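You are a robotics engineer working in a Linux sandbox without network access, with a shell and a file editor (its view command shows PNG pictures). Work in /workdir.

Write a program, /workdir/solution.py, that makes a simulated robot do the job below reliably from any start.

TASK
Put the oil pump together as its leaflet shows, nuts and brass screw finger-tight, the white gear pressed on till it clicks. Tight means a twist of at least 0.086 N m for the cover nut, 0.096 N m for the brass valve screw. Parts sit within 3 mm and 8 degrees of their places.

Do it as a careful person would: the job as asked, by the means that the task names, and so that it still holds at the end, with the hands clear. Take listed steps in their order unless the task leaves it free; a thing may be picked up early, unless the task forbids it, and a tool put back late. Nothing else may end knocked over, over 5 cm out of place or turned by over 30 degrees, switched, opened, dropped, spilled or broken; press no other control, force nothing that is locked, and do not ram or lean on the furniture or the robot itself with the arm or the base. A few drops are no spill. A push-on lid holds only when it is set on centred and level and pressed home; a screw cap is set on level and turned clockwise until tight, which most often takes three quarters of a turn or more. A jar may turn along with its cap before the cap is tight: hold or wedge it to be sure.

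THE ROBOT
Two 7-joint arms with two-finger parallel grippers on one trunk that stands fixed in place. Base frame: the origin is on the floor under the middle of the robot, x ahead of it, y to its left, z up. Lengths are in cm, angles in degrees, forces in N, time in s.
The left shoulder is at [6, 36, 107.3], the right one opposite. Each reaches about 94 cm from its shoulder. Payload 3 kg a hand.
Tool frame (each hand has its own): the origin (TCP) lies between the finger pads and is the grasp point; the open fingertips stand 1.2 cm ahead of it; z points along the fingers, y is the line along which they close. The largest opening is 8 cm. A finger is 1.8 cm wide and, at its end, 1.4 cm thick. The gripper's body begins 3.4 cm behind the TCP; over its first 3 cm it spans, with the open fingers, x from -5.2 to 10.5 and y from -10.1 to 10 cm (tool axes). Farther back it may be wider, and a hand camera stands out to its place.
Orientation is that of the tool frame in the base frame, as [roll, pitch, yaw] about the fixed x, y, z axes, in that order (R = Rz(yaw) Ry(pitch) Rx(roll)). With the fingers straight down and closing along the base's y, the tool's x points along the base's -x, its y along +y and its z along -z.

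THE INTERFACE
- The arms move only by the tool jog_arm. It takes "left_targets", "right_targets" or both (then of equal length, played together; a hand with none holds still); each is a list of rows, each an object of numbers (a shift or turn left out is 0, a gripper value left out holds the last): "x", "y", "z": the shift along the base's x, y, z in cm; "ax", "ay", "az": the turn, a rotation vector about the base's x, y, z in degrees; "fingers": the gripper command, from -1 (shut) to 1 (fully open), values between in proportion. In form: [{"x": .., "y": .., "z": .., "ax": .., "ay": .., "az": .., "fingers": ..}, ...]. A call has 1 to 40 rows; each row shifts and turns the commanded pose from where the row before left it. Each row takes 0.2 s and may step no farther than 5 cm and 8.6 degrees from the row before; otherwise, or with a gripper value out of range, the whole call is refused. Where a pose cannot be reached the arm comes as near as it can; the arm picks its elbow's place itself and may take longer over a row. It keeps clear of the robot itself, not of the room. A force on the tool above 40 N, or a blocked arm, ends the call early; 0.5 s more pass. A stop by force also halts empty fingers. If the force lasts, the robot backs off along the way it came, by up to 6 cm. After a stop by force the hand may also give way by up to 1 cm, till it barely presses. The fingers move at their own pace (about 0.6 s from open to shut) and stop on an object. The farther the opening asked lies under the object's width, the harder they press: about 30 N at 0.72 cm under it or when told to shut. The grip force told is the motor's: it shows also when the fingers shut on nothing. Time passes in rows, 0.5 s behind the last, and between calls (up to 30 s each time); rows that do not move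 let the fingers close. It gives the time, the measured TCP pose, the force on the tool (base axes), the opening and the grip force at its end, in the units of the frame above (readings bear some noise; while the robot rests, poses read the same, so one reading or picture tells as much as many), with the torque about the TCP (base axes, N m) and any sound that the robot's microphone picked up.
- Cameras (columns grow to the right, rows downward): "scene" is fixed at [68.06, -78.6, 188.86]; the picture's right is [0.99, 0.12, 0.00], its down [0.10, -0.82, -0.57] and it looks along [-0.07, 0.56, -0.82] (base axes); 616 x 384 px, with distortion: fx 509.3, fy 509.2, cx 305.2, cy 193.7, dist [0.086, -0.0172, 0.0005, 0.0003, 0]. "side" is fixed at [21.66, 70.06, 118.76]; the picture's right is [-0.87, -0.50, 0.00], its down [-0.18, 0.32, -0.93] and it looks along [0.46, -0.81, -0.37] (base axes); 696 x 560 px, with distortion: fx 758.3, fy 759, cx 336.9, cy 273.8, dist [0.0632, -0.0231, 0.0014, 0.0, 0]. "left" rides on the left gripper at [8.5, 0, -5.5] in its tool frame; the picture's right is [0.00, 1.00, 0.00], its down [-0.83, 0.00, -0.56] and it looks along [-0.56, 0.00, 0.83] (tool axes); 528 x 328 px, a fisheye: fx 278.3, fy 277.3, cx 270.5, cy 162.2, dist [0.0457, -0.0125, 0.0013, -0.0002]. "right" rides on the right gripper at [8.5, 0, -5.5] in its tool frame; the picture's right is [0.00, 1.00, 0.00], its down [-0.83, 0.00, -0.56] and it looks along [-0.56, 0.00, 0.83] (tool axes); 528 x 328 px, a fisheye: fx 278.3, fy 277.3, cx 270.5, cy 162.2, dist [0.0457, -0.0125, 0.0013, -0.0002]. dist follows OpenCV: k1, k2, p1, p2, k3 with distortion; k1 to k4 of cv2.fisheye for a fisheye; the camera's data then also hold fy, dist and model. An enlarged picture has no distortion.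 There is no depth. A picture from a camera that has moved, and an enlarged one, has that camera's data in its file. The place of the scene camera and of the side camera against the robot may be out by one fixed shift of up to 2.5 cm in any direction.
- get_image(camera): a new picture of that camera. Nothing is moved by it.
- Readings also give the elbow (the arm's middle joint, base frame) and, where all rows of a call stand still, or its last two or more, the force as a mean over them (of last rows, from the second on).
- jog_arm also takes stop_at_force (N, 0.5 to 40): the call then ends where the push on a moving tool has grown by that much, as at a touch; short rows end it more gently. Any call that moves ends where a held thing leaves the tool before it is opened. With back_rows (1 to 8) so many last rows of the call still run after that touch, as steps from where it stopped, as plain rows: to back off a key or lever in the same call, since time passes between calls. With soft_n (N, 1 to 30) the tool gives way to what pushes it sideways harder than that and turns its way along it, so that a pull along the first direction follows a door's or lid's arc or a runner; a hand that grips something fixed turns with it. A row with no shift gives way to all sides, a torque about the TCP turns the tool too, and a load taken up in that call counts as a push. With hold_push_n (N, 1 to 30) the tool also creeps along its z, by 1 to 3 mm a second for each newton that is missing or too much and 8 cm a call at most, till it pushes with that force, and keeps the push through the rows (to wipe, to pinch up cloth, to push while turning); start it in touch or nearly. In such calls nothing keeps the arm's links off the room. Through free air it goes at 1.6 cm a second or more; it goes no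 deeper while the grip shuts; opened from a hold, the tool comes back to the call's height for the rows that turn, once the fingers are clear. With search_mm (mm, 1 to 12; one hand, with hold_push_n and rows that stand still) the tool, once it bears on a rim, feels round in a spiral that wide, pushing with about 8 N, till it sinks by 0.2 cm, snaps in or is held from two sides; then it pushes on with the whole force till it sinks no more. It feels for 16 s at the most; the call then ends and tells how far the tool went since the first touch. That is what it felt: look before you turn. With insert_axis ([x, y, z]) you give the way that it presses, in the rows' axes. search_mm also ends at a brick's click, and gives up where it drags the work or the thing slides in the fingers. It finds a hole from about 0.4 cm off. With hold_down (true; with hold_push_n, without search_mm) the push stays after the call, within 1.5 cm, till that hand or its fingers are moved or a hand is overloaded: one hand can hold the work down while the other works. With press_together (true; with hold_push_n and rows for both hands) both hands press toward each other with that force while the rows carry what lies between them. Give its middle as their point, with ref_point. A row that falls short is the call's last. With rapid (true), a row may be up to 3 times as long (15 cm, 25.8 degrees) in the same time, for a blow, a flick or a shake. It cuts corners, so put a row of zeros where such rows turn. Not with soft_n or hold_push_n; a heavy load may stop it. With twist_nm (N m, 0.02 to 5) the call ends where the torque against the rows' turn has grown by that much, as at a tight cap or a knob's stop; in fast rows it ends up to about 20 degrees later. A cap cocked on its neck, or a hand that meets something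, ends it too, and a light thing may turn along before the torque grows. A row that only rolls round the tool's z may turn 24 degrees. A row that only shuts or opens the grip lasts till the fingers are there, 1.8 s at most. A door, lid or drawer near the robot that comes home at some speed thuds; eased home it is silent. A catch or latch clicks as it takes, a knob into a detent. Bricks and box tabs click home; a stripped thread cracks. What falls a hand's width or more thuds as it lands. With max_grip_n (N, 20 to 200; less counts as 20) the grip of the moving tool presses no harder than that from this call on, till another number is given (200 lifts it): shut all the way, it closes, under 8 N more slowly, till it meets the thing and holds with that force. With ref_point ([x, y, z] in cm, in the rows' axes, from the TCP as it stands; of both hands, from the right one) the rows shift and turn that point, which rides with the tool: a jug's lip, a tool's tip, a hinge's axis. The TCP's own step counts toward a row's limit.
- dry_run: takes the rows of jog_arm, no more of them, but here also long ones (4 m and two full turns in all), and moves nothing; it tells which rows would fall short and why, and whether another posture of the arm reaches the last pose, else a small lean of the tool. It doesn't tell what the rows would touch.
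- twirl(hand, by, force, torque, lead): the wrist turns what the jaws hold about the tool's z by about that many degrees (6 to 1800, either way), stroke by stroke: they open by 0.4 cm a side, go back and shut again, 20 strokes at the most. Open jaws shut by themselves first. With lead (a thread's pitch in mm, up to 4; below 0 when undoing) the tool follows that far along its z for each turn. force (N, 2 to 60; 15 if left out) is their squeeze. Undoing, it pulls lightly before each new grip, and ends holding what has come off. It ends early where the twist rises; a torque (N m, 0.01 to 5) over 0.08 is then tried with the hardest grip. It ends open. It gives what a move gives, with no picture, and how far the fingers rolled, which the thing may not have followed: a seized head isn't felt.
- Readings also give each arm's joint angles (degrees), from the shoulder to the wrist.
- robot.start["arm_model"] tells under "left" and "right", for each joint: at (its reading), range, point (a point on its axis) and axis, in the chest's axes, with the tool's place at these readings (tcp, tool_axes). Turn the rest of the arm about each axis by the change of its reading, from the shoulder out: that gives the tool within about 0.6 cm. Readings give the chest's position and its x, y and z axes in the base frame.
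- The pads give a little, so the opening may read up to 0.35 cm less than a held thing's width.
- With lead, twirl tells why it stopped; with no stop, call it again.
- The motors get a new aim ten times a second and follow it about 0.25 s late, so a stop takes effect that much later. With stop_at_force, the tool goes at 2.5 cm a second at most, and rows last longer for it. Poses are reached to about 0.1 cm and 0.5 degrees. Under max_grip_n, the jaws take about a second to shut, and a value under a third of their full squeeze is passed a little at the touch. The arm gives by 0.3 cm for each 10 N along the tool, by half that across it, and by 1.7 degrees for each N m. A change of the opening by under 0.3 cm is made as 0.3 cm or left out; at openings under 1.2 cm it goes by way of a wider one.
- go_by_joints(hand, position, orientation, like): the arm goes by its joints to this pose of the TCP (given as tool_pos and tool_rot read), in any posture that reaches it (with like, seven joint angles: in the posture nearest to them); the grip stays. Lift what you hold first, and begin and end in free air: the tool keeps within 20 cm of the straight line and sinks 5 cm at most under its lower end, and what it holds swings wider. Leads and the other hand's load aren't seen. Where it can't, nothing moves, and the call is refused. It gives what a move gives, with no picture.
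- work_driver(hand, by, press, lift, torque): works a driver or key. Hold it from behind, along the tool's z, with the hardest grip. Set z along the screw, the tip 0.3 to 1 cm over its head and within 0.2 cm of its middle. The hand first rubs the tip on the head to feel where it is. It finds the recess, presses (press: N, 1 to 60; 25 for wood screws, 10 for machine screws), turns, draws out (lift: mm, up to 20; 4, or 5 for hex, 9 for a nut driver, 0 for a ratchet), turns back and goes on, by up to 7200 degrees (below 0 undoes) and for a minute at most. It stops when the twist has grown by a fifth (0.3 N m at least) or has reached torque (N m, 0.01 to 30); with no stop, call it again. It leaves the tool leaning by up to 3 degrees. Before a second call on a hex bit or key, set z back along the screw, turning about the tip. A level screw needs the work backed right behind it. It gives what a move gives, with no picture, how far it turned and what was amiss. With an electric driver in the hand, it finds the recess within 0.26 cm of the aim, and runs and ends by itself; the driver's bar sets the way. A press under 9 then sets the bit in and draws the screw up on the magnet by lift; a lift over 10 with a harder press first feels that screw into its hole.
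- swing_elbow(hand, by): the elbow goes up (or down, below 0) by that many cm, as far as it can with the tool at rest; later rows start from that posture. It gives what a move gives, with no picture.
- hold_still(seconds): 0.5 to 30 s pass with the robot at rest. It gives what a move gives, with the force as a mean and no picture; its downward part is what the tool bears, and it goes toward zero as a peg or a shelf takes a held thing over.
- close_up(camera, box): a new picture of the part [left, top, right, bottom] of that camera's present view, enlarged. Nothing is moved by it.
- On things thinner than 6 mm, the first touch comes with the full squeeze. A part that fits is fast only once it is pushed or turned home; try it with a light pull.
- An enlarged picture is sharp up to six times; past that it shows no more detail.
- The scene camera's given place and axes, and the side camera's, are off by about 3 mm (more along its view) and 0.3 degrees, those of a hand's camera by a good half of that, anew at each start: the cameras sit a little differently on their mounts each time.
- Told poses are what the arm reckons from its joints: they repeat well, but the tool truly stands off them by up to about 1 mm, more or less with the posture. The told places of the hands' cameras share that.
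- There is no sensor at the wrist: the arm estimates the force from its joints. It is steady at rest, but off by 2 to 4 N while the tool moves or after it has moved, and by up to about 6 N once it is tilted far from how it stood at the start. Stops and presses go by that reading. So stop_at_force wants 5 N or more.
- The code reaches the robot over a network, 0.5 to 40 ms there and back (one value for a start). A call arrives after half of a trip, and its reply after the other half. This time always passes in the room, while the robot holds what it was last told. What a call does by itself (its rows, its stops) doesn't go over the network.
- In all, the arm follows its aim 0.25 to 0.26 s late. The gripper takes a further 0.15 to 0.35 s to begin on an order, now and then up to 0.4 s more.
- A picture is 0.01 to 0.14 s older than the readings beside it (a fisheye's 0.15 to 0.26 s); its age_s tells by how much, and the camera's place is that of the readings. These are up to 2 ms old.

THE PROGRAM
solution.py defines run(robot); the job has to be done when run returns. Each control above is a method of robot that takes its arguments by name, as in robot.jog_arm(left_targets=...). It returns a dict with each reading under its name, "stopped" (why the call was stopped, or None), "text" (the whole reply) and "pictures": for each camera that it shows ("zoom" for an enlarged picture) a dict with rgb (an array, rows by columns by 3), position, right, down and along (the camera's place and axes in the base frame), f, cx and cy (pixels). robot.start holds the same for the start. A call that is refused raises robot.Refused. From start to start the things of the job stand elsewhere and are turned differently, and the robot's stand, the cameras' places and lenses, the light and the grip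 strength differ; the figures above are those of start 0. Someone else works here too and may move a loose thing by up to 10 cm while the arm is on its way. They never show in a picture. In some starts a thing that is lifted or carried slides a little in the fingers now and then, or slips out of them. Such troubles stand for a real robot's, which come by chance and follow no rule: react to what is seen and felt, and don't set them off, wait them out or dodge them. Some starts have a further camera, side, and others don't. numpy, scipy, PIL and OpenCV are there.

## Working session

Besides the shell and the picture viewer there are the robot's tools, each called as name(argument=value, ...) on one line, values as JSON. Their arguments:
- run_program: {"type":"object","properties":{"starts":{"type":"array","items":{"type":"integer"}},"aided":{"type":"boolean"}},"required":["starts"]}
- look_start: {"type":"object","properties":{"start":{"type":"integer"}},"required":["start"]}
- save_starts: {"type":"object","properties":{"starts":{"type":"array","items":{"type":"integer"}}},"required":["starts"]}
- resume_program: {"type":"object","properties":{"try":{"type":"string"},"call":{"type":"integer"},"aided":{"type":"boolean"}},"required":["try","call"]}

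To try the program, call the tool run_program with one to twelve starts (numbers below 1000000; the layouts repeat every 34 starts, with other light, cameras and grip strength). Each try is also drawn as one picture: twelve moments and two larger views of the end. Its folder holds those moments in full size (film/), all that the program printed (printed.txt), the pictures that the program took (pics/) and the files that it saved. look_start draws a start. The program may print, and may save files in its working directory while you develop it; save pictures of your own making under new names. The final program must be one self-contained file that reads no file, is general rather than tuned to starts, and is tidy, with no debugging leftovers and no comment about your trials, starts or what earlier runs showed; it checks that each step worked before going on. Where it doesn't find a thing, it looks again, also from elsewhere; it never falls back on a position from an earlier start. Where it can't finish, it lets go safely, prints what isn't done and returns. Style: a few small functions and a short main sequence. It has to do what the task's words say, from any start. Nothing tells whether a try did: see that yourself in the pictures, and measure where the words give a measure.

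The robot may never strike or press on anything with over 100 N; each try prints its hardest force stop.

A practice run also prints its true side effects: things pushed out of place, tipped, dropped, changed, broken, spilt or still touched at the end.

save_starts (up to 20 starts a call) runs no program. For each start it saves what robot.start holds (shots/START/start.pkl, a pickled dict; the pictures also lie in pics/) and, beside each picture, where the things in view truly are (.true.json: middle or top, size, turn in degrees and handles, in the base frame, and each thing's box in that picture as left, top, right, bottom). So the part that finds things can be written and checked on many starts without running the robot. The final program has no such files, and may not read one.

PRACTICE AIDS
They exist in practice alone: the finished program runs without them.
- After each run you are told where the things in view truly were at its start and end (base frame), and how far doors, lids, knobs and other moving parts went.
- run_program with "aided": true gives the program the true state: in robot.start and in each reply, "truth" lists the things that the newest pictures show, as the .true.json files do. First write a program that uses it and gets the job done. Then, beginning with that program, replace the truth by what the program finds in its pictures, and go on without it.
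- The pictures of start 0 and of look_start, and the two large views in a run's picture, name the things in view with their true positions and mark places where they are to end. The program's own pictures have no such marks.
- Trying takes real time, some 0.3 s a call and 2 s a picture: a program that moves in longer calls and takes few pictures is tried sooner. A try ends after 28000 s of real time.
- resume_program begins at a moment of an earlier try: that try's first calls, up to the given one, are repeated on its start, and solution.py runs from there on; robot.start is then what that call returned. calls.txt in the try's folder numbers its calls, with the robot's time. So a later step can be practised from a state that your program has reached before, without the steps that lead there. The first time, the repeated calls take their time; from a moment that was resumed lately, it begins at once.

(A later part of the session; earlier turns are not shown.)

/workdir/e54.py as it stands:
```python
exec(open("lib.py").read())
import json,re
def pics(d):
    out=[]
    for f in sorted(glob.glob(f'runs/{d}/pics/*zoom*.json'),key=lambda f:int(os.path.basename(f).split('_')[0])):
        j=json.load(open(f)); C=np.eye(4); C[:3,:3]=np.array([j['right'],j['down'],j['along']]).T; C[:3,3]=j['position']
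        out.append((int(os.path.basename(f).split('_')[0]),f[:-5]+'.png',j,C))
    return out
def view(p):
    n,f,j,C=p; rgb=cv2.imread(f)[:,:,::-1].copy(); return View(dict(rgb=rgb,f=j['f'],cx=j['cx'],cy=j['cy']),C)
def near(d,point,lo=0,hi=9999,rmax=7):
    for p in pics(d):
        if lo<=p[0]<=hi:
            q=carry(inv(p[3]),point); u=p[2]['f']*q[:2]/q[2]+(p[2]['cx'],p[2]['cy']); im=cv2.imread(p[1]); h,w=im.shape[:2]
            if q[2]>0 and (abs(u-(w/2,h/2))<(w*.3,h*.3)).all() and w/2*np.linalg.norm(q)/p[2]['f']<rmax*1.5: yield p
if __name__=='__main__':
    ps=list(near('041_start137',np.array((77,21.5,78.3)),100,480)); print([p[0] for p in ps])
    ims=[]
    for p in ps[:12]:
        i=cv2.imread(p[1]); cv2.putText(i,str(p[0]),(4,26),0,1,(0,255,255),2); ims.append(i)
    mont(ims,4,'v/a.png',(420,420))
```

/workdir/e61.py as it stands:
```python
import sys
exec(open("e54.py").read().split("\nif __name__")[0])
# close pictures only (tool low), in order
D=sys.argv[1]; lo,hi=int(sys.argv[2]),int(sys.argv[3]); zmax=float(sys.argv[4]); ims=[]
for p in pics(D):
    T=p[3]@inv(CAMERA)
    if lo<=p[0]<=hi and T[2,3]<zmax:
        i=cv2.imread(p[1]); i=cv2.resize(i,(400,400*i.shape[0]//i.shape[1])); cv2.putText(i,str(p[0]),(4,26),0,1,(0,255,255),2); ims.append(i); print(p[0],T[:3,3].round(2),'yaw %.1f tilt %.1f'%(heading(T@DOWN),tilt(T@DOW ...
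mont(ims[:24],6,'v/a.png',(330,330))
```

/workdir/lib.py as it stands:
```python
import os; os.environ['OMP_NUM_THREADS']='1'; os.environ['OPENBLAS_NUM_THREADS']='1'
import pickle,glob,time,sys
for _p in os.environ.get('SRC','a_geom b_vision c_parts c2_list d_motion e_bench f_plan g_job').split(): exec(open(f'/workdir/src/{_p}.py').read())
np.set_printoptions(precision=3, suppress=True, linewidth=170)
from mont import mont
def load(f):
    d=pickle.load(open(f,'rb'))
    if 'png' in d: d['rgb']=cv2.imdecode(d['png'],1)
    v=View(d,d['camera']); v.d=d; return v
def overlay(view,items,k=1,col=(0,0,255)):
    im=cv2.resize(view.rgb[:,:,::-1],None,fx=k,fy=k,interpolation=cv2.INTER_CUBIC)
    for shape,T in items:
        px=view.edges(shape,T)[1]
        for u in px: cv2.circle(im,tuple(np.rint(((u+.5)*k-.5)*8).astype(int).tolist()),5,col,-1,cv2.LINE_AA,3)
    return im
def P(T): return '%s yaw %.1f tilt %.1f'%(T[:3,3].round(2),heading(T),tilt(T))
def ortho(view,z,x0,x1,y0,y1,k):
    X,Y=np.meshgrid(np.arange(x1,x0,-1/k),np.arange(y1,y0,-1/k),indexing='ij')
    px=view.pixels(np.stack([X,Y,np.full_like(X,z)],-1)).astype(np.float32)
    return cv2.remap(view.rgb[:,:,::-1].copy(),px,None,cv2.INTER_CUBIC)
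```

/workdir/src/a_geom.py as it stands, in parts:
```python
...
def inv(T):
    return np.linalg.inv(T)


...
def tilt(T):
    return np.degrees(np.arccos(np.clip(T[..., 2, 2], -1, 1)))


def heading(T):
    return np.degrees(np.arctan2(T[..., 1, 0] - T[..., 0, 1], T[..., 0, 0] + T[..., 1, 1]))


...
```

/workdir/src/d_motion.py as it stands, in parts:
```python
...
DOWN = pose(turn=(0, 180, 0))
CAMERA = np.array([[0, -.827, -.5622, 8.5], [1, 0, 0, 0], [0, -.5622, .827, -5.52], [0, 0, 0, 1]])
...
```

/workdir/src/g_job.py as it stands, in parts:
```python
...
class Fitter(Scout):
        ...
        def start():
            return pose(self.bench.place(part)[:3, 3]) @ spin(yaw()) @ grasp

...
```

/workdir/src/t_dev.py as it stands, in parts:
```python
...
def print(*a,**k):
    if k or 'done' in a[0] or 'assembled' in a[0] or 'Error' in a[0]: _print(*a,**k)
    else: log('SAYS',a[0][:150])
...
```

View /workdir/v/a.png

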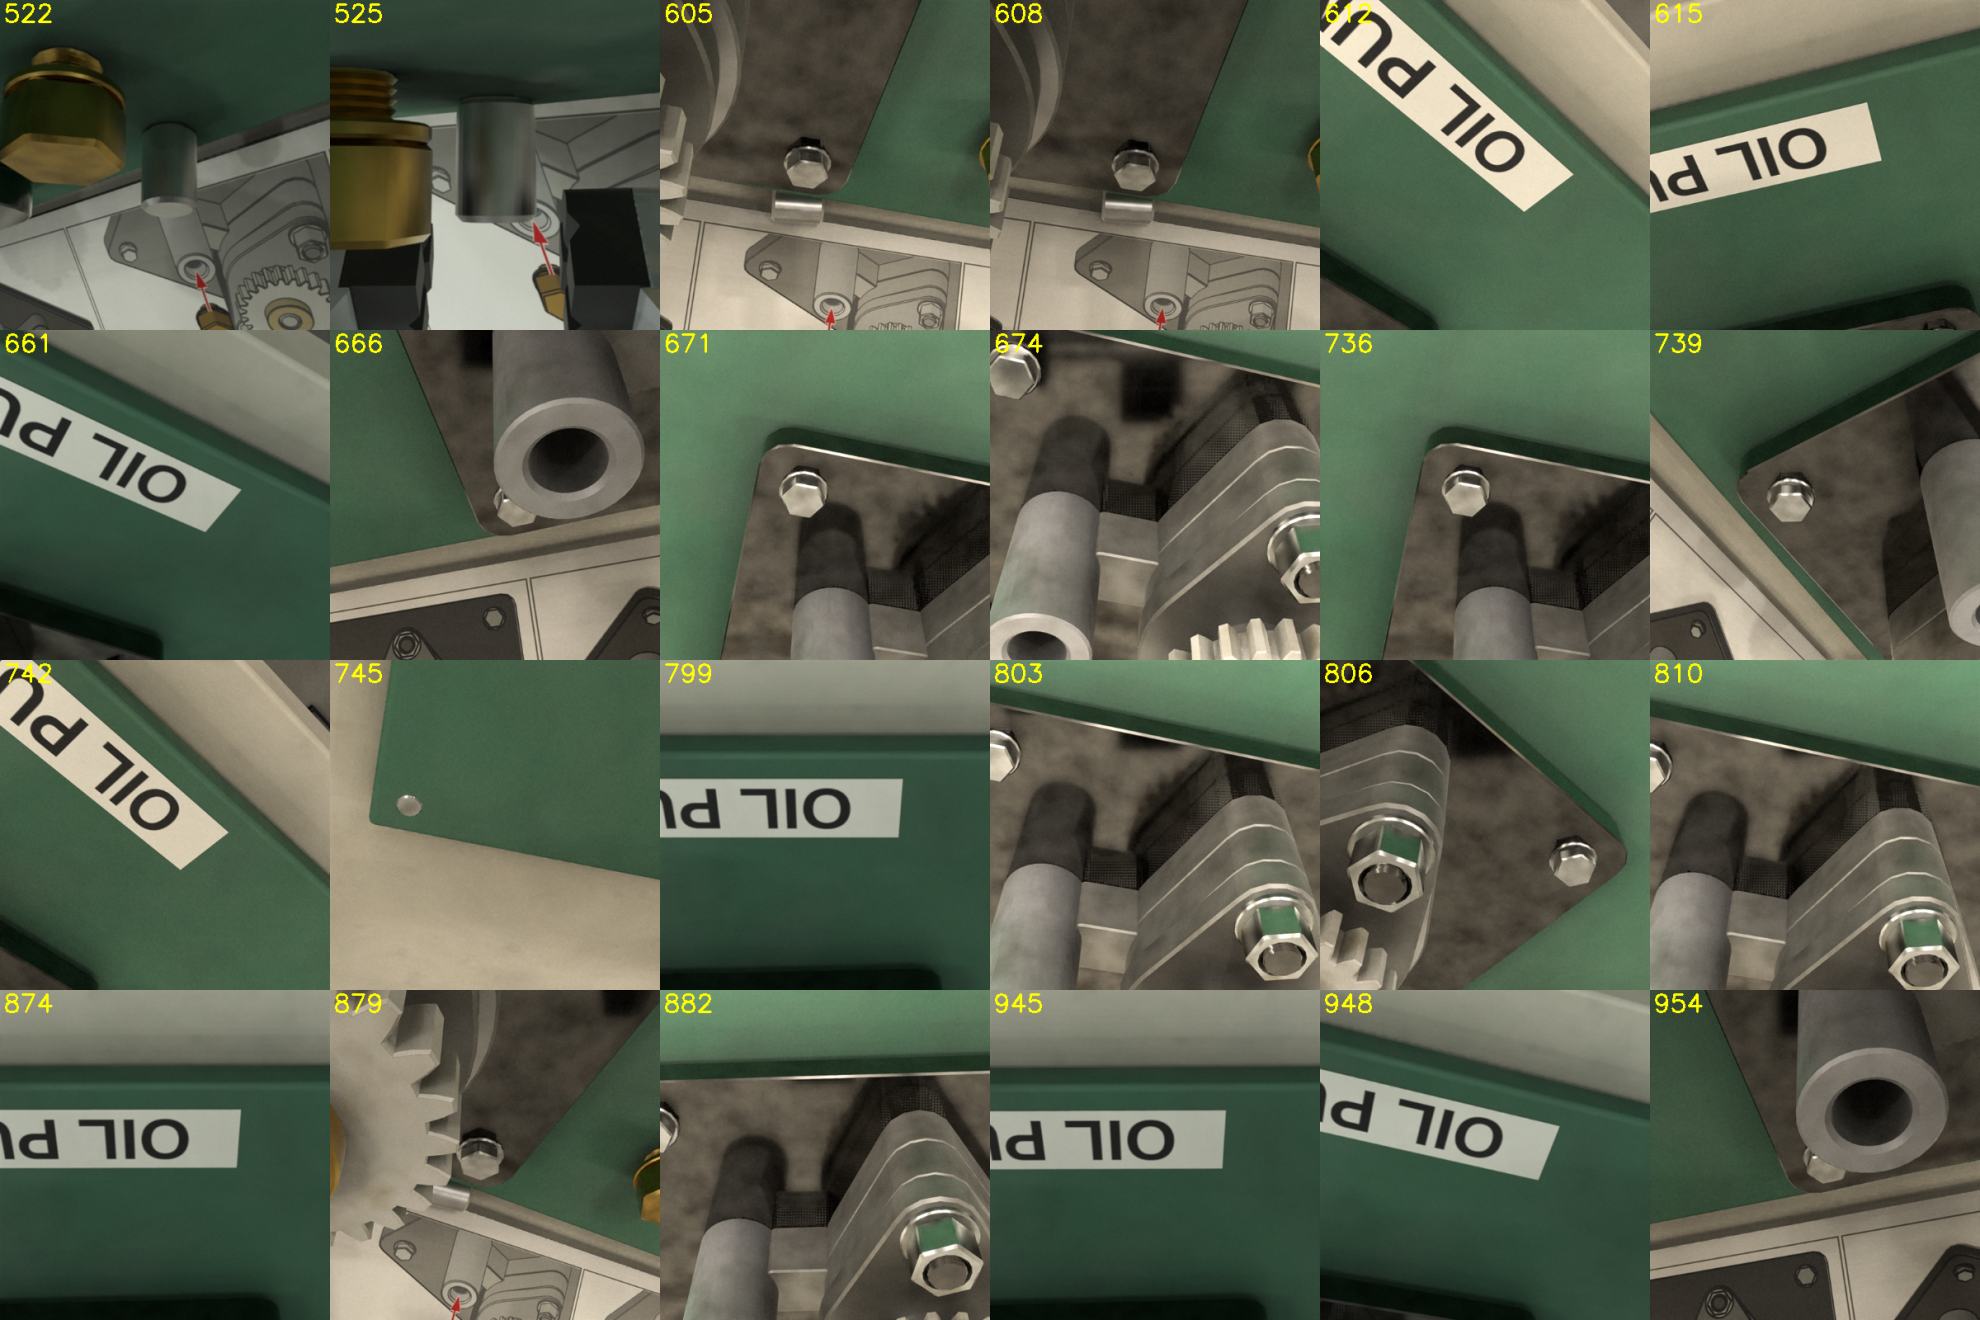

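View /workdir/runs/043_start149/film.png

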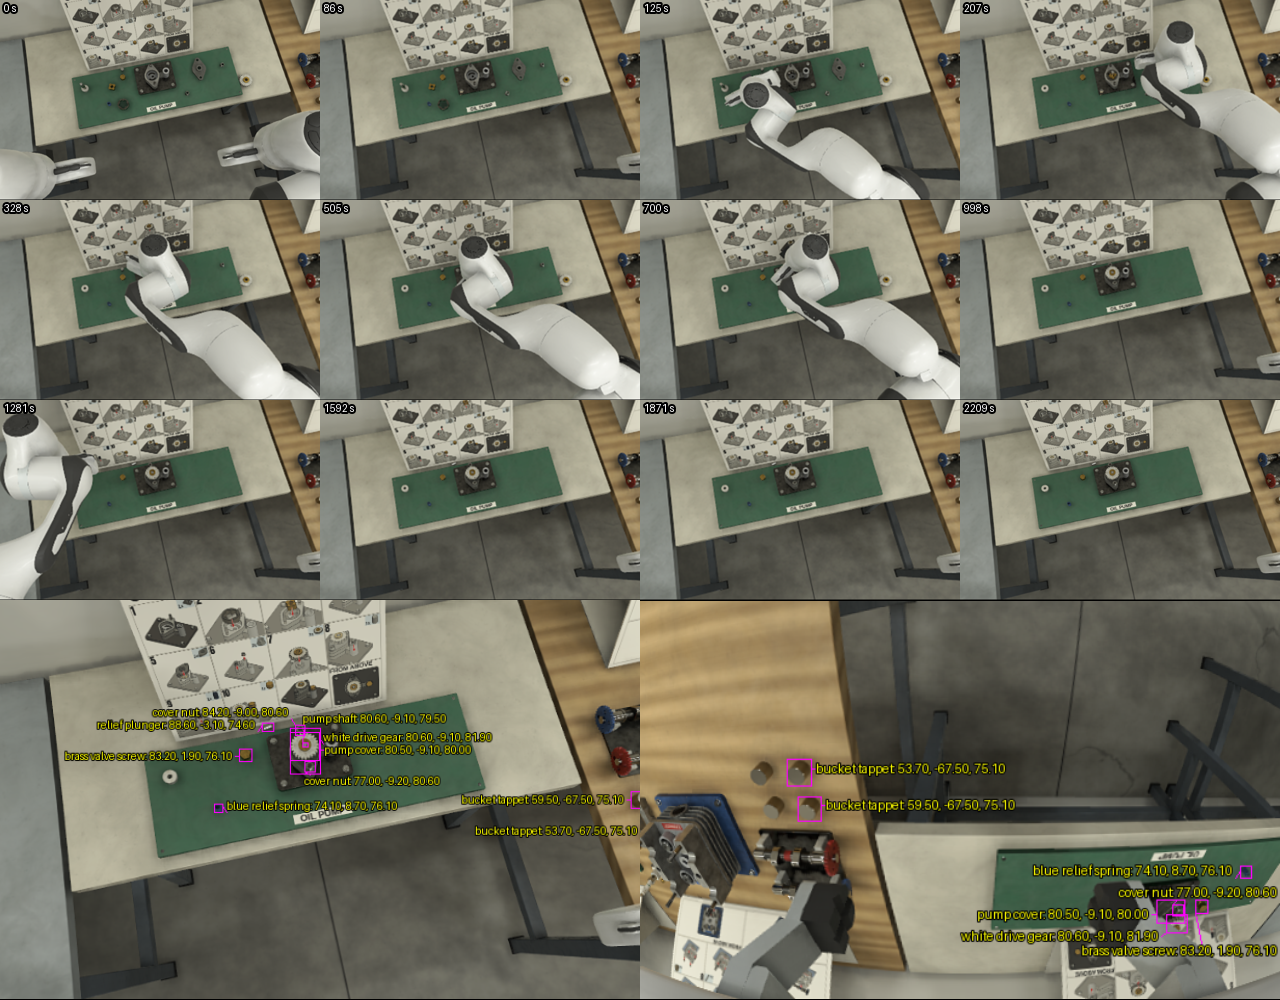

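```bash
cd /workdir && cat e46.py | head -40; python3 e61.py 043_start149 515 530 86; ls runs/043_start149/pics | head -30 | tr '\n' ' '
```

```text
exec(open("lib.py").read())
import re,collections
class H(Hand):
    def __init__(s,side): s.side=side; s.sign=1 if side=='left' else -1; s.shoulder=np.array((6,36*s.sign,107.3))
HS=[H('left'),H('right')]
def state(f):
    d=pickle.load(open(f,'rb')); b=Bench(); b.mat,b.body,b.easel=d['mat'],d['body'],d['easel']; b.fixtures=[(HOLDER,T) for T in d['fix']]
    for q,(T,f,v) in zip(b.parts,d['parts']): q.pose,q.fitted=T,f
    return b,b.parts[d['step']],d
def chain(b,part,say=False):
    out=[]
    for _ in range(5):
        p=Planner(b,part,HS); t=time.time()
        try: pl=p.fetch()
        except Trouble: return out+['FAIL']
        if say: print('  %.1f'%pl.cost,pl.hand.side,pl.direct,'w%.2f'%pl.width,P(part.pose@pl.grasp@DOWN),'m',p.margin,'%.1fs'%(time.time()-t),pl.goal is not None and P(pl.goal))
        if pl.direct: return out+['direct']
        if pl.width==SHUT: part.pose=pl.goal; out.append('drag'); continue
        if pl.goal is None:
            other=HS[1-HS.index(pl.hand)]; g=p.put_away(other,grip(part.holds[0][0]+.15,90,0),part.holds[0][1]); out.append('over')
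            if g is None: return out+['FAILPUT']
        else: g=pl.goal; out.append('t%.0f'%tilt(g))
        m=carry(g,part.shape.middle)
        if g[2,2]>.7 or part.two_way and g[2,2]<-.7: part.pose=pose((*m[:2],MAT),(0,0,heading(g)))
        else:
            ax=g[:3,2]; want=180 if g[2,2]<-.7 else REST.get(part.name,90); k=unit(np.cross(UP,ax)) if np.hypot(*ax[:2])>1e-6 else np.zeros(3)
            part.pose=drop(part,pose(m,k*(want-tilt(g)))@pose(-m)@g,MAT)
    return out+['LOOP']
REST={'cover nut':102,'valve screw':90}
def drop(part,T,z): return raised(T,z-carry(T,part.shape.rims[:,:3])[:,2].min())
if __name__=='__main__':
  for f in ('runs/033_start115/state_878.pkl','runs/033_start115/state_1060.pkl','runs/033_start111/state_301.pkl'):
    b,part,d=state(f); print(f,part.name); print(chain(b,part,True))
518 [80.57 -9.14 85.41] yaw 1.8 tilt 5.7
522 [85.61  2.08 81.98] yaw -41.1 tilt 40.0
525 [85.77  2.01 77.84] yaw -40.7 tilt 40.4
000_left.json 000_left.png 000_right.json 000_right.png 000_scene.json 000_scene.png 000_side.json 000_side.png 002_left.json 002_left.png 004_right.json 004_right.png 008_zoom.json 008_zoom.png 009_zoom.json 009_zoom.png 012_zoom.json 012_zoom.png 013_zoom.json 013_zoom.png 017_zoom.json 017_zoom.png 021_zoom.json 021_zoom.png 022_zoom.json 022_zoom.png 025_zoom.json 025_zoom.png 026_zoom.json 026_zoom.png 
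```

```bash
cd /workdir && grep -n "stop\|force" runs/043_start150/calls.txt | head; head -3 runs/043_start150/calls.txt; python3 e61.py 043_start150 0 1500 86 | awk '{printf "%s | ",$0} NR%2==0{print ""}' | head -70
```

```text
1 1.1 s hold_still
2 1.1 s get_image
3 2.2 s hold_still
91 [ 61.8  -37.66  82.45] yaw 29.9 tilt 0.0 | 97 [79.42 20.21 82.29] yaw -59.8 tilt 0.2 | 
101 [79.89 20.47 80.49] yaw -17.2 tilt 9.1 | 104 [79.61 20.09 76.51] yaw -17.2 tilt 9.2 | 
109 [70.51 -3.94 84.62] yaw -37.7 tilt 11.0 | 112 [70.55 -3.85 82.76] yaw -38.1 tilt 10.4 | 
114 [70.64 -3.88 81.71] yaw -37.7 tilt 10.5 | 122 [70.58 -3.85 83.7 ] yaw -37.7 tilt 10.5 | 
126 [69.59 12.27 81.02] yaw 81.4 tilt 0.7 | 129 [69.5  12.28 77.04] yaw 81.3 tilt 0.7 | 
135 [70.64 -4.22 84.63] yaw 45.0 tilt 0.6 | 137 [70.74 -4.28 82.77] yaw 45.1 tilt 0.0 | 
139 [70.72 -4.27 81.67] yaw 45.1 tilt 0.6 | 147 [70.73 -4.22 83.64] yaw 45.0 tilt 0.0 | 
151 [72.03 21.56 85.45] yaw 0.3 tilt 0.0 | 154 [71.93 21.5  81.46] yaw -0.1 tilt 0.7 | 
172 [70.51 -4.16 85.4 ] yaw 0.1 tilt 1.2 | 177 [ 71.9  -23.47  81.39] yaw 13.0 tilt 0.3 | 
180 [ 71.93 -23.39  77.44] yaw 13.1 tilt 0.4 | 187 [70.68 -4.19 85.18] yaw -60.2 tilt 0.0 | 
189 [70.77 -4.17 84.08] yaw -59.7 tilt 0.4 | 196 [70.8  -4.27 84.47] yaw -59.7 tilt 0.4 | 
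200 [ 61.59 -17.32  80.68] yaw -30.0 tilt 0.3 | 204 [ 61.56 -17.33  76.66] yaw -30.0 tilt 0.3 | 
210 [67.   -4.22 84.49] yaw 20.1 tilt 1.0 | 212 [67.01 -4.31 83.34] yaw 20.2 tilt 0.0 | 
225 [67.05 -4.25 83.89] yaw -10.1 tilt 0.0 | 239 [67.05 -4.19 82.37] yaw 20.3 tilt 0.0 | 
253 [67.07 -4.31 82.19] yaw 20.2 tilt 0.0 | 268 [67.09 -4.43 82.13] yaw 20.3 tilt 0.0 | 
281 [67.12 -4.46 82.04] yaw 20.2 tilt 0.5 | 297 [67.08 -4.61 81.91] yaw 19.9 tilt 0.0 | 
312 [66.92 -4.67 81.83] yaw 19.9 tilt 0.7 | 321 [66.97 -4.61 81.77] yaw 20.4 tilt 0.6 | 
331 [67.04 -4.6  81.94] yaw 20.3 tilt 0.5 | 340 [66.99 -4.6  81.78] yaw 20.3 tilt 0.1 | 
349 [66.86 -4.63 81.63] yaw 20.2 tilt 0.4 | 355 [66.99 -4.6  81.6 ] yaw -1.7 tilt 0.5 | 
360 [66.86 -4.6  84.59] yaw -26.0 tilt 0.0 | 364 [ 74.31 -31.3   80.77] yaw 10.5 tilt 0.0 | 
368 [ 74.31 -31.29  76.79] yaw 10.5 tilt 0.5 | 374 [74.22 -4.44 84.61] yaw 11.2 tilt 0.8 | 
376 [74.16 -4.44 83.41] yaw 11.2 tilt 0.0 | 386 [74.12 -4.49 83.88] yaw -18.7 tilt 0.5 | 
399 [74.16 -4.44 82.42] yaw 20.3 tilt 0.2 | 415 [74.05 -4.49 82.27] yaw 19.8 tilt 0.4 | 
429 [74.09 -4.49 82.17] yaw 20.2 tilt 0.6 | 442 [74.11 -4.53 82.12] yaw 20.2 tilt 0.0 | 
456 [74.11 -4.48 81.99] yaw 20.1 tilt 0.0 | 468 [74.18 -4.52 81.82] yaw 20.1 tilt 0.0 | 
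475 [74.24 -4.51 81.79] yaw 20.1 tilt 0.4 | 482 [74.28 -4.55 81.81] yaw 19.9 tilt 0.6 | 
491 [74.26 -4.64 81.63] yaw 20.4 tilt 0.0 | 498 [74.33 -4.64 81.55] yaw 20.2 tilt 0.0 | 
507 [74.33 -4.59 81.69] yaw 20.0 tilt 0.0 | 513 [74.29 -4.61 81.66] yaw 39.8 tilt 0.0 | 
518 [74.31 -4.59 84.64] yaw -39.8 tilt 0.0 | 521 [ 61.69 -37.7   80.35] yaw -83.0 tilt 3.4 | 
524 [ 61.94 -37.62  76.33] yaw -83.0 tilt 3.4 | 530 [70.34 -4.63 85.86] yaw -0.0 tilt 15.3 | 
532 [70.34 -4.59 84.72] yaw -0.0 tilt 15.0 | 550 [70.4  -4.58 85.68] yaw 0.1 tilt 16.0 | 
554 [73.64 29.88 80.29] yaw 0.3 tilt 5.0 | 557 [73.48 29.88 76.28] yaw -0.2 tilt 5.2 | 
564 [70.61 -9.46 85.04] yaw -50.6 tilt 5.1 | 566 [70.67 -9.59 83.85] yaw -50.6 tilt 5.2 | 
578 [78.52 26.74 80.22] yaw 1.2 tilt 5.1 | 648 [80.31 21.21 80.21] yaw -19.8 tilt 4.9 | 
652 [80.36 21.2  76.17] yaw -18.7 tilt 5.4 | 659 [70.66 -9.47 85.09] yaw -50.4 tilt 5.9 | 
661 [70.58 -9.45 83.92] yaw -49.9 tilt 5.4 | 673 [64.08 16.47 81.24] yaw 19.8 tilt 5.0 | 
677 [64.05 16.5  77.49] yaw 20.8 tilt 5.4 | 684 [70.73 -9.71 85.04] yaw 80.5 tilt 5.4 | 
686 [70.7  -9.62 83.89] yaw 80.4 tilt 5.4 | 698 [70.69 -9.61 84.66] yaw 110.5 tilt 0.0 | 
711 [70.71 -9.59 83.14] yaw 109.9 tilt 0.0 | 723 [70.76 -9.64 83.07] yaw 110.2 tilt 0.4 | 
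739 [70.8  -9.62 82.91] yaw 110.0 tilt 0.5 | 753 [70.85 -9.61 82.81] yaw 110.0 tilt 0.0 | 
758 [70.86 -9.79 82.73] yaw 110.5 tilt 0.5 | 767 [70.91 -9.72 82.7 ] yaw 110.6 tilt 0.2 | 
773 [70.84 -9.71 82.71] yaw 109.9 tilt 0.0 | 780 [70.84 -9.73 82.66] yaw 90.2 tilt 0.0 | 
785 [70.84 -9.58 85.55] yaw 62.9 tilt 0.4 | 
```

```bash
cd /workdir && python3 - <<'E'
import re
L=[l.split() for l in open('runs/043_start150/calls.txt')]
prev=0; out=[]
for n,t,_,name in L:
    t=float(t); out.append((int(n),round(t-prev,1),name)); prev=t
for a,b in((88,125),(480,530)):
    print(' '.join('%d:%s%s'%(n,d,'' if nm=='jog_arm' else '('+nm[:5]+')') for n,d,nm in out[a:b])); print()
E
python3 e61.py 043_start150 90 125 86 >/dev/null; cp v/a.png v/b.png; python3 e61.py 043_start150 519 665 90 > /dev/null; python3 -c "
import cv2,numpy as np
a=cv2.imread('v/b.png');b=cv2.imread('v/a.png');cv2.imwrite('v/a.png',np.vstack([a,b]))"
```

```text
89:0.0(close) 90:2.0 91:2.6 92:0.0(close) 93:2.0 94:1.5 95:4.0 96:0.0(close) 97:2.4 98:0.0(close) 99:2.1 100:0.0(close) 101:1.6 102:2.0 103:1.5 104:1.8 105:1.1 106:2.4 107:0.0(close) 108:1.9 109:4.4 110:0.1(close) 111:2.4 112:2.5 113:0.1(close) 114:1.8 115:1.0 116:1.5 117:3.0 118:0.0(close) 119:2.4 120:0.0(close) 121:2.3 122:0.0(close) 123:1.8 124:1.3 125:1.4

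481:1.5 482:4.9 483:0.0(close) 484:2.8 485:0.0(close) 486:2.8 487:0.0(close) 488:2.4 489:1.3 490:1.3 491:1.4 492:3.7 493:0.8 494:0.7 495:0.7 496:0.8 497:0.7 498:0.7 499:0.8 500:0.7 501:0.7 502:0.8 503:2.3 504:0.0(close) 505:9.6 506:1.2 507:5.5 508:0.0(close) 509:1.9 510:2.5 511:0.1(close) 512:1.7 513:1.6 514:5.4 515:0.0(close) 516:2.8 517:0.0(close) 518:2.8 519:0.0(close) 520:2.3 521:1.3 522:1.4 523:2.1 524:1.9 525:2.1 526:1.2 527:4.6 528:0.1(close) 529:5.3 530:4.2
```

View /workdir/v/a.png

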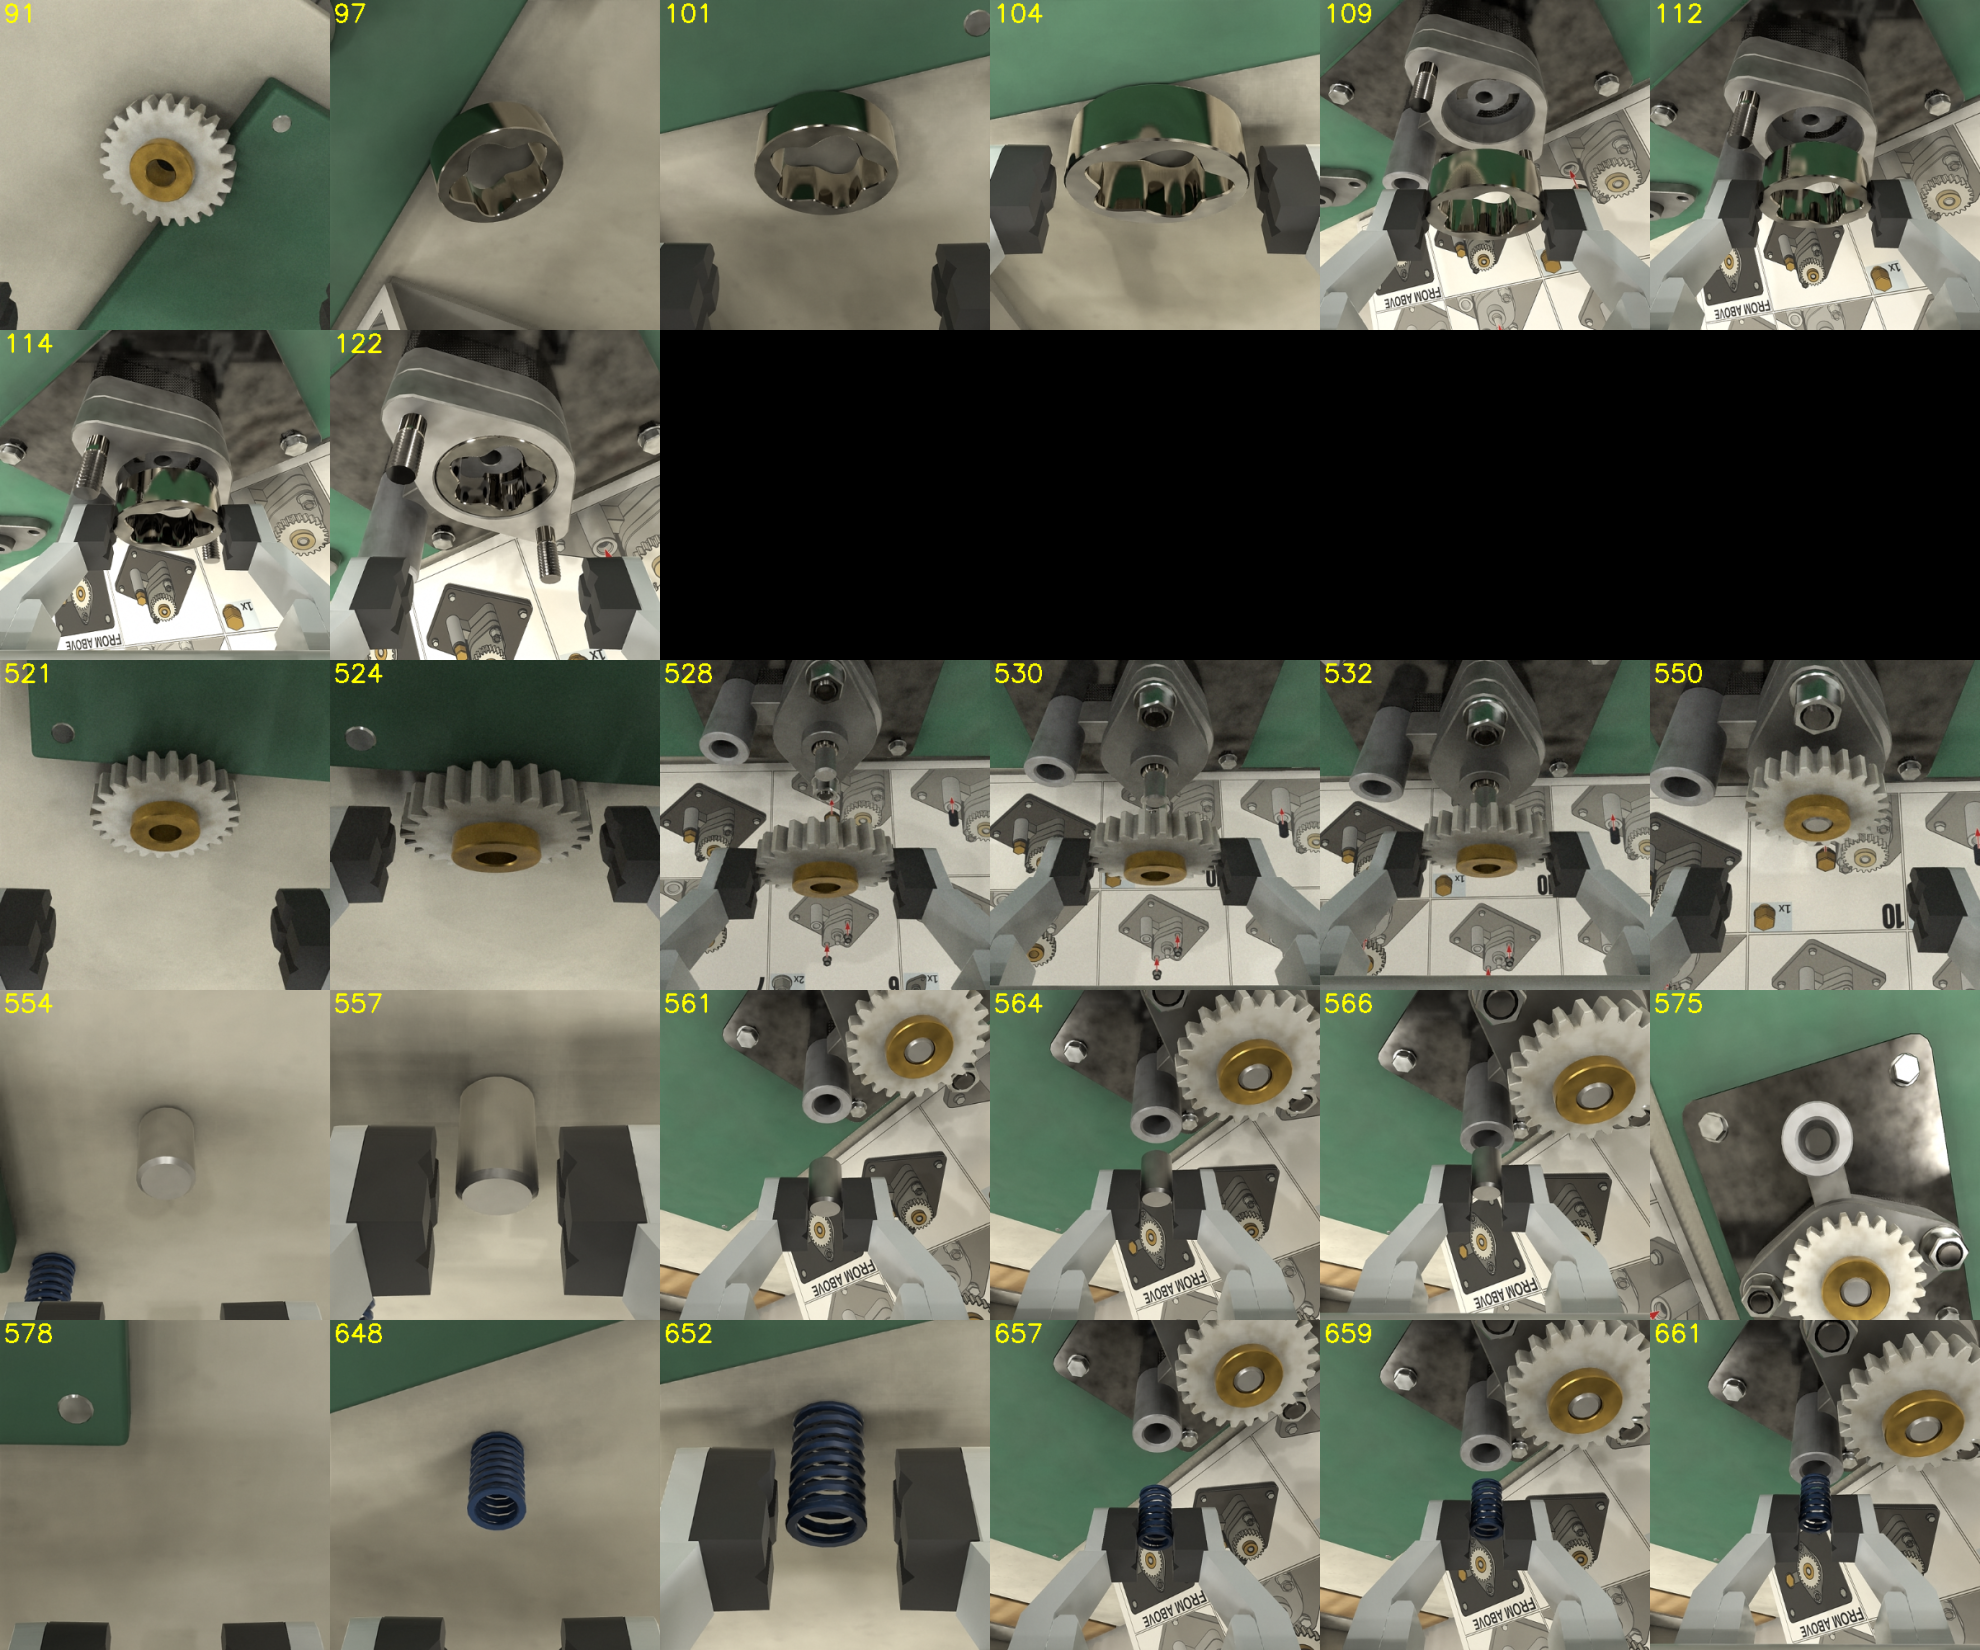

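```bash
cd /workdir && cat > e62.py <<'E'
import glob,sys
exec(open("e54.py").read().split("\nif __name__")[0])
for d in sorted(sum((glob.glob(f'runs/{r}_start*') for r in sys.argv[1:]),[])):
    L=[l.split() for l in open(d+'/calls.txt')]; t=np.array([float(l[1]) for l in L]); dt=np.diff(t,prepend=0)
    s=''.join('x' if .55<x<.95 and l[3]=='jog_arm' else '.' for x,l in zip(dt,L))
    runs=[(m.start(),len(m[0])) for m in re.finditer('x{4,}',s)]
    PS=pics(d[5:]); out=[]
    for a,n in runs:
        k=sum(l[3]=='close_up' for l in L[:a]); T=PS[k-1][3]@inv(CAMERA); out.append('%d steps at call %d z %.1f yaw %.0f tilt %.0f'%(n,a,T[2,3],heading(T@DOWN),tilt(T@DOWN)))
    print(d[-3:],out)
E
python3 e62.py 041 042 043
```

```text
133 ['8 steps at call 517 z 84.7 yaw -1 tilt 1']
134 ['11 steps at call 533 z 84.8 yaw 18 tilt 25']
135 ['7 steps at call 483 z 84.8 yaw -2 tilt 0']
136 ['11 steps at call 596 z 84.8 yaw -2 tilt 0']
137 []
138 []
139 ['11 steps at call 474 z 84.7 yaw 0 tilt 0']
140 ['9 steps at call 470 z 84.7 yaw -1 tilt 0']
141 ['8 steps at call 480 z 84.5 yaw -2 tilt 1']
142 ['9 steps at call 626 z 84.6 yaw 0 tilt 0']
143 ['9 steps at call 502 z 84.6 yaw 1 tilt 0']
144 ['10 steps at call 823 z 84.6 yaw -0 tilt 0']
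145 ['11 steps at call 465 z 84.6 yaw -1 tilt 0']
146 ['9 steps at call 643 z 84.7 yaw 0 tilt 5']
147 ['11 steps at call 477 z 84.8 yaw -2 tilt 1']
148 ['10 steps at call 734 z 84.6 yaw 9 tilt 1']
149 ['10 steps at call 458 z 84.6 yaw 2 tilt 5']
150 ['10 steps at call 492 z 84.7 yaw -0 tilt 15']
151 ['9 steps at call 481 z 84.8 yaw 19 tilt 25']
152 ['8 steps at call 457 z 84.7 yaw -1 tilt 0']
153 ['13 steps at call 566 z 84.7 yaw -2 tilt 0']
154 ['11 steps at call 489 z 84.8 yaw -1 tilt 5']
155 ['11 steps at call 583 z 84.6 yaw -1 tilt 0']
156 ['13 steps at call 637 z 84.6 yaw 21 tilt 0']
```

```bash
cd /workdir && grep -l "true.json" e4*.py e5*.py; ls shots | tr '\n' ' '; cat e47.py | head -50; ls runs/040_start125/ | head -20; grep -h "press\|snap" runs/040_start12[5-7]/log.txt | head -20
```

```text
0 1 10 11 12 13 14 15 16 17 18 19 2 20 21 22 23 24 25 26 27 28 29 3 30 31 32 33 4 5 6 7 8 9 exec(open("e46.py").read().split("if __name__")[0])
rng=np.random.default_rng(int(sys.argv[1])); res=collections.defaultdict(list)
fs=[f for f in glob.glob('runs/03[123]_*/state_*.pkl')]
t0=time.time()
while time.time()-t0<float(sys.argv[2]):
    b,part,d=state(fs[rng.integers(len(fs))])
    if part.fitted or part.pose is None: continue
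    u=rng.uniform(0,.9); xy=part.pose[:2,3]*(1-u)+b.body[:2,3]*u+rng.normal(0,3,2)
    kinds={'outer rotor':[0],'inner rotor':[0],'shaft':[92],'cover':[180],'cover nut':[102,180],'drive gear':[180],'relief plunger':[90],'relief spring':[90],'valve screw':[90,180]}[part.name]
    k=kinds[rng.integers(len(kinds))]
    R=spin(rng.uniform(0,360))@pose(turn=(0,k,0))@spin(0 if k in(90,102) else rng.uniform(0,360))
    T=pose((*xy,0))@R@pose(-part.shape.middle); rel=Relief(b.things(part)); h=rel.height(carry(T,part.shape.rims[:,:3]))
    if np.ptp(h)>.1 or h.max()>MAT+1.5: continue
    part.pose=drop(part,T,h.max()); at=carry(inv(b.body),part.pose[:3,3]); ax=part.pose[:2,2]
    c=chain(b,part); res[part.name,k].append(c[-1]=='direct')
    if c[-1]!='direct' or len(c)>3: print(part.name,k,'at',at.round(1),'axis',ax.round(1),'body',b.body[:2,3].round(0),c,flush=True)
for k,v in sorted(res.items()): print(k,sum(v),len(v))
0015_1_wide.jpg
0015_1_wide.pkl
0018_2_scan.jpg
0018_2_scan.pkl
0022_3_scan.jpg
0022_3_scan.pkl
0032_4_scan.jpg
0032_4_scan.pkl
0052_5_scan.jpg
0052_5_scan.pkl
0062_6_scan.jpg
0062_6_scan.pkl
0081_7_second.jpg
0081_7_second.pkl
0084_8_second.jpg
0084_8_second.pkl
0087_10_found.jpg
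0087_10_found.pkl
0087_11_found.jpg
0087_11_found.pkl
#514 t922 r1612       ! jog_arm [70.78, -9.07, 82.55] [-4.7, 0.1, 18.0] ['heard: snap']
#515 t923 r1614   pressed [ 0.09 -0.01  5.99] h-59.9 t0.1
#477 t919 r1415       ! jog_arm [65.65, -4.24, 82.76] [-4.6, -5.5, 17.3] ['heard: snap']
#478 t919 r1416   pressed [ 0.11 -0.02  6.08] h89.7 t0.6
#564 t946 r1498       ! jog_arm [65.86, -9.3, 82.65] [-2.9, -3.3, 19.9] ['heard: snap']
#565 t947 r1501   pressed [ 0.11 -0.    6.05] h69.9 t0.1
```

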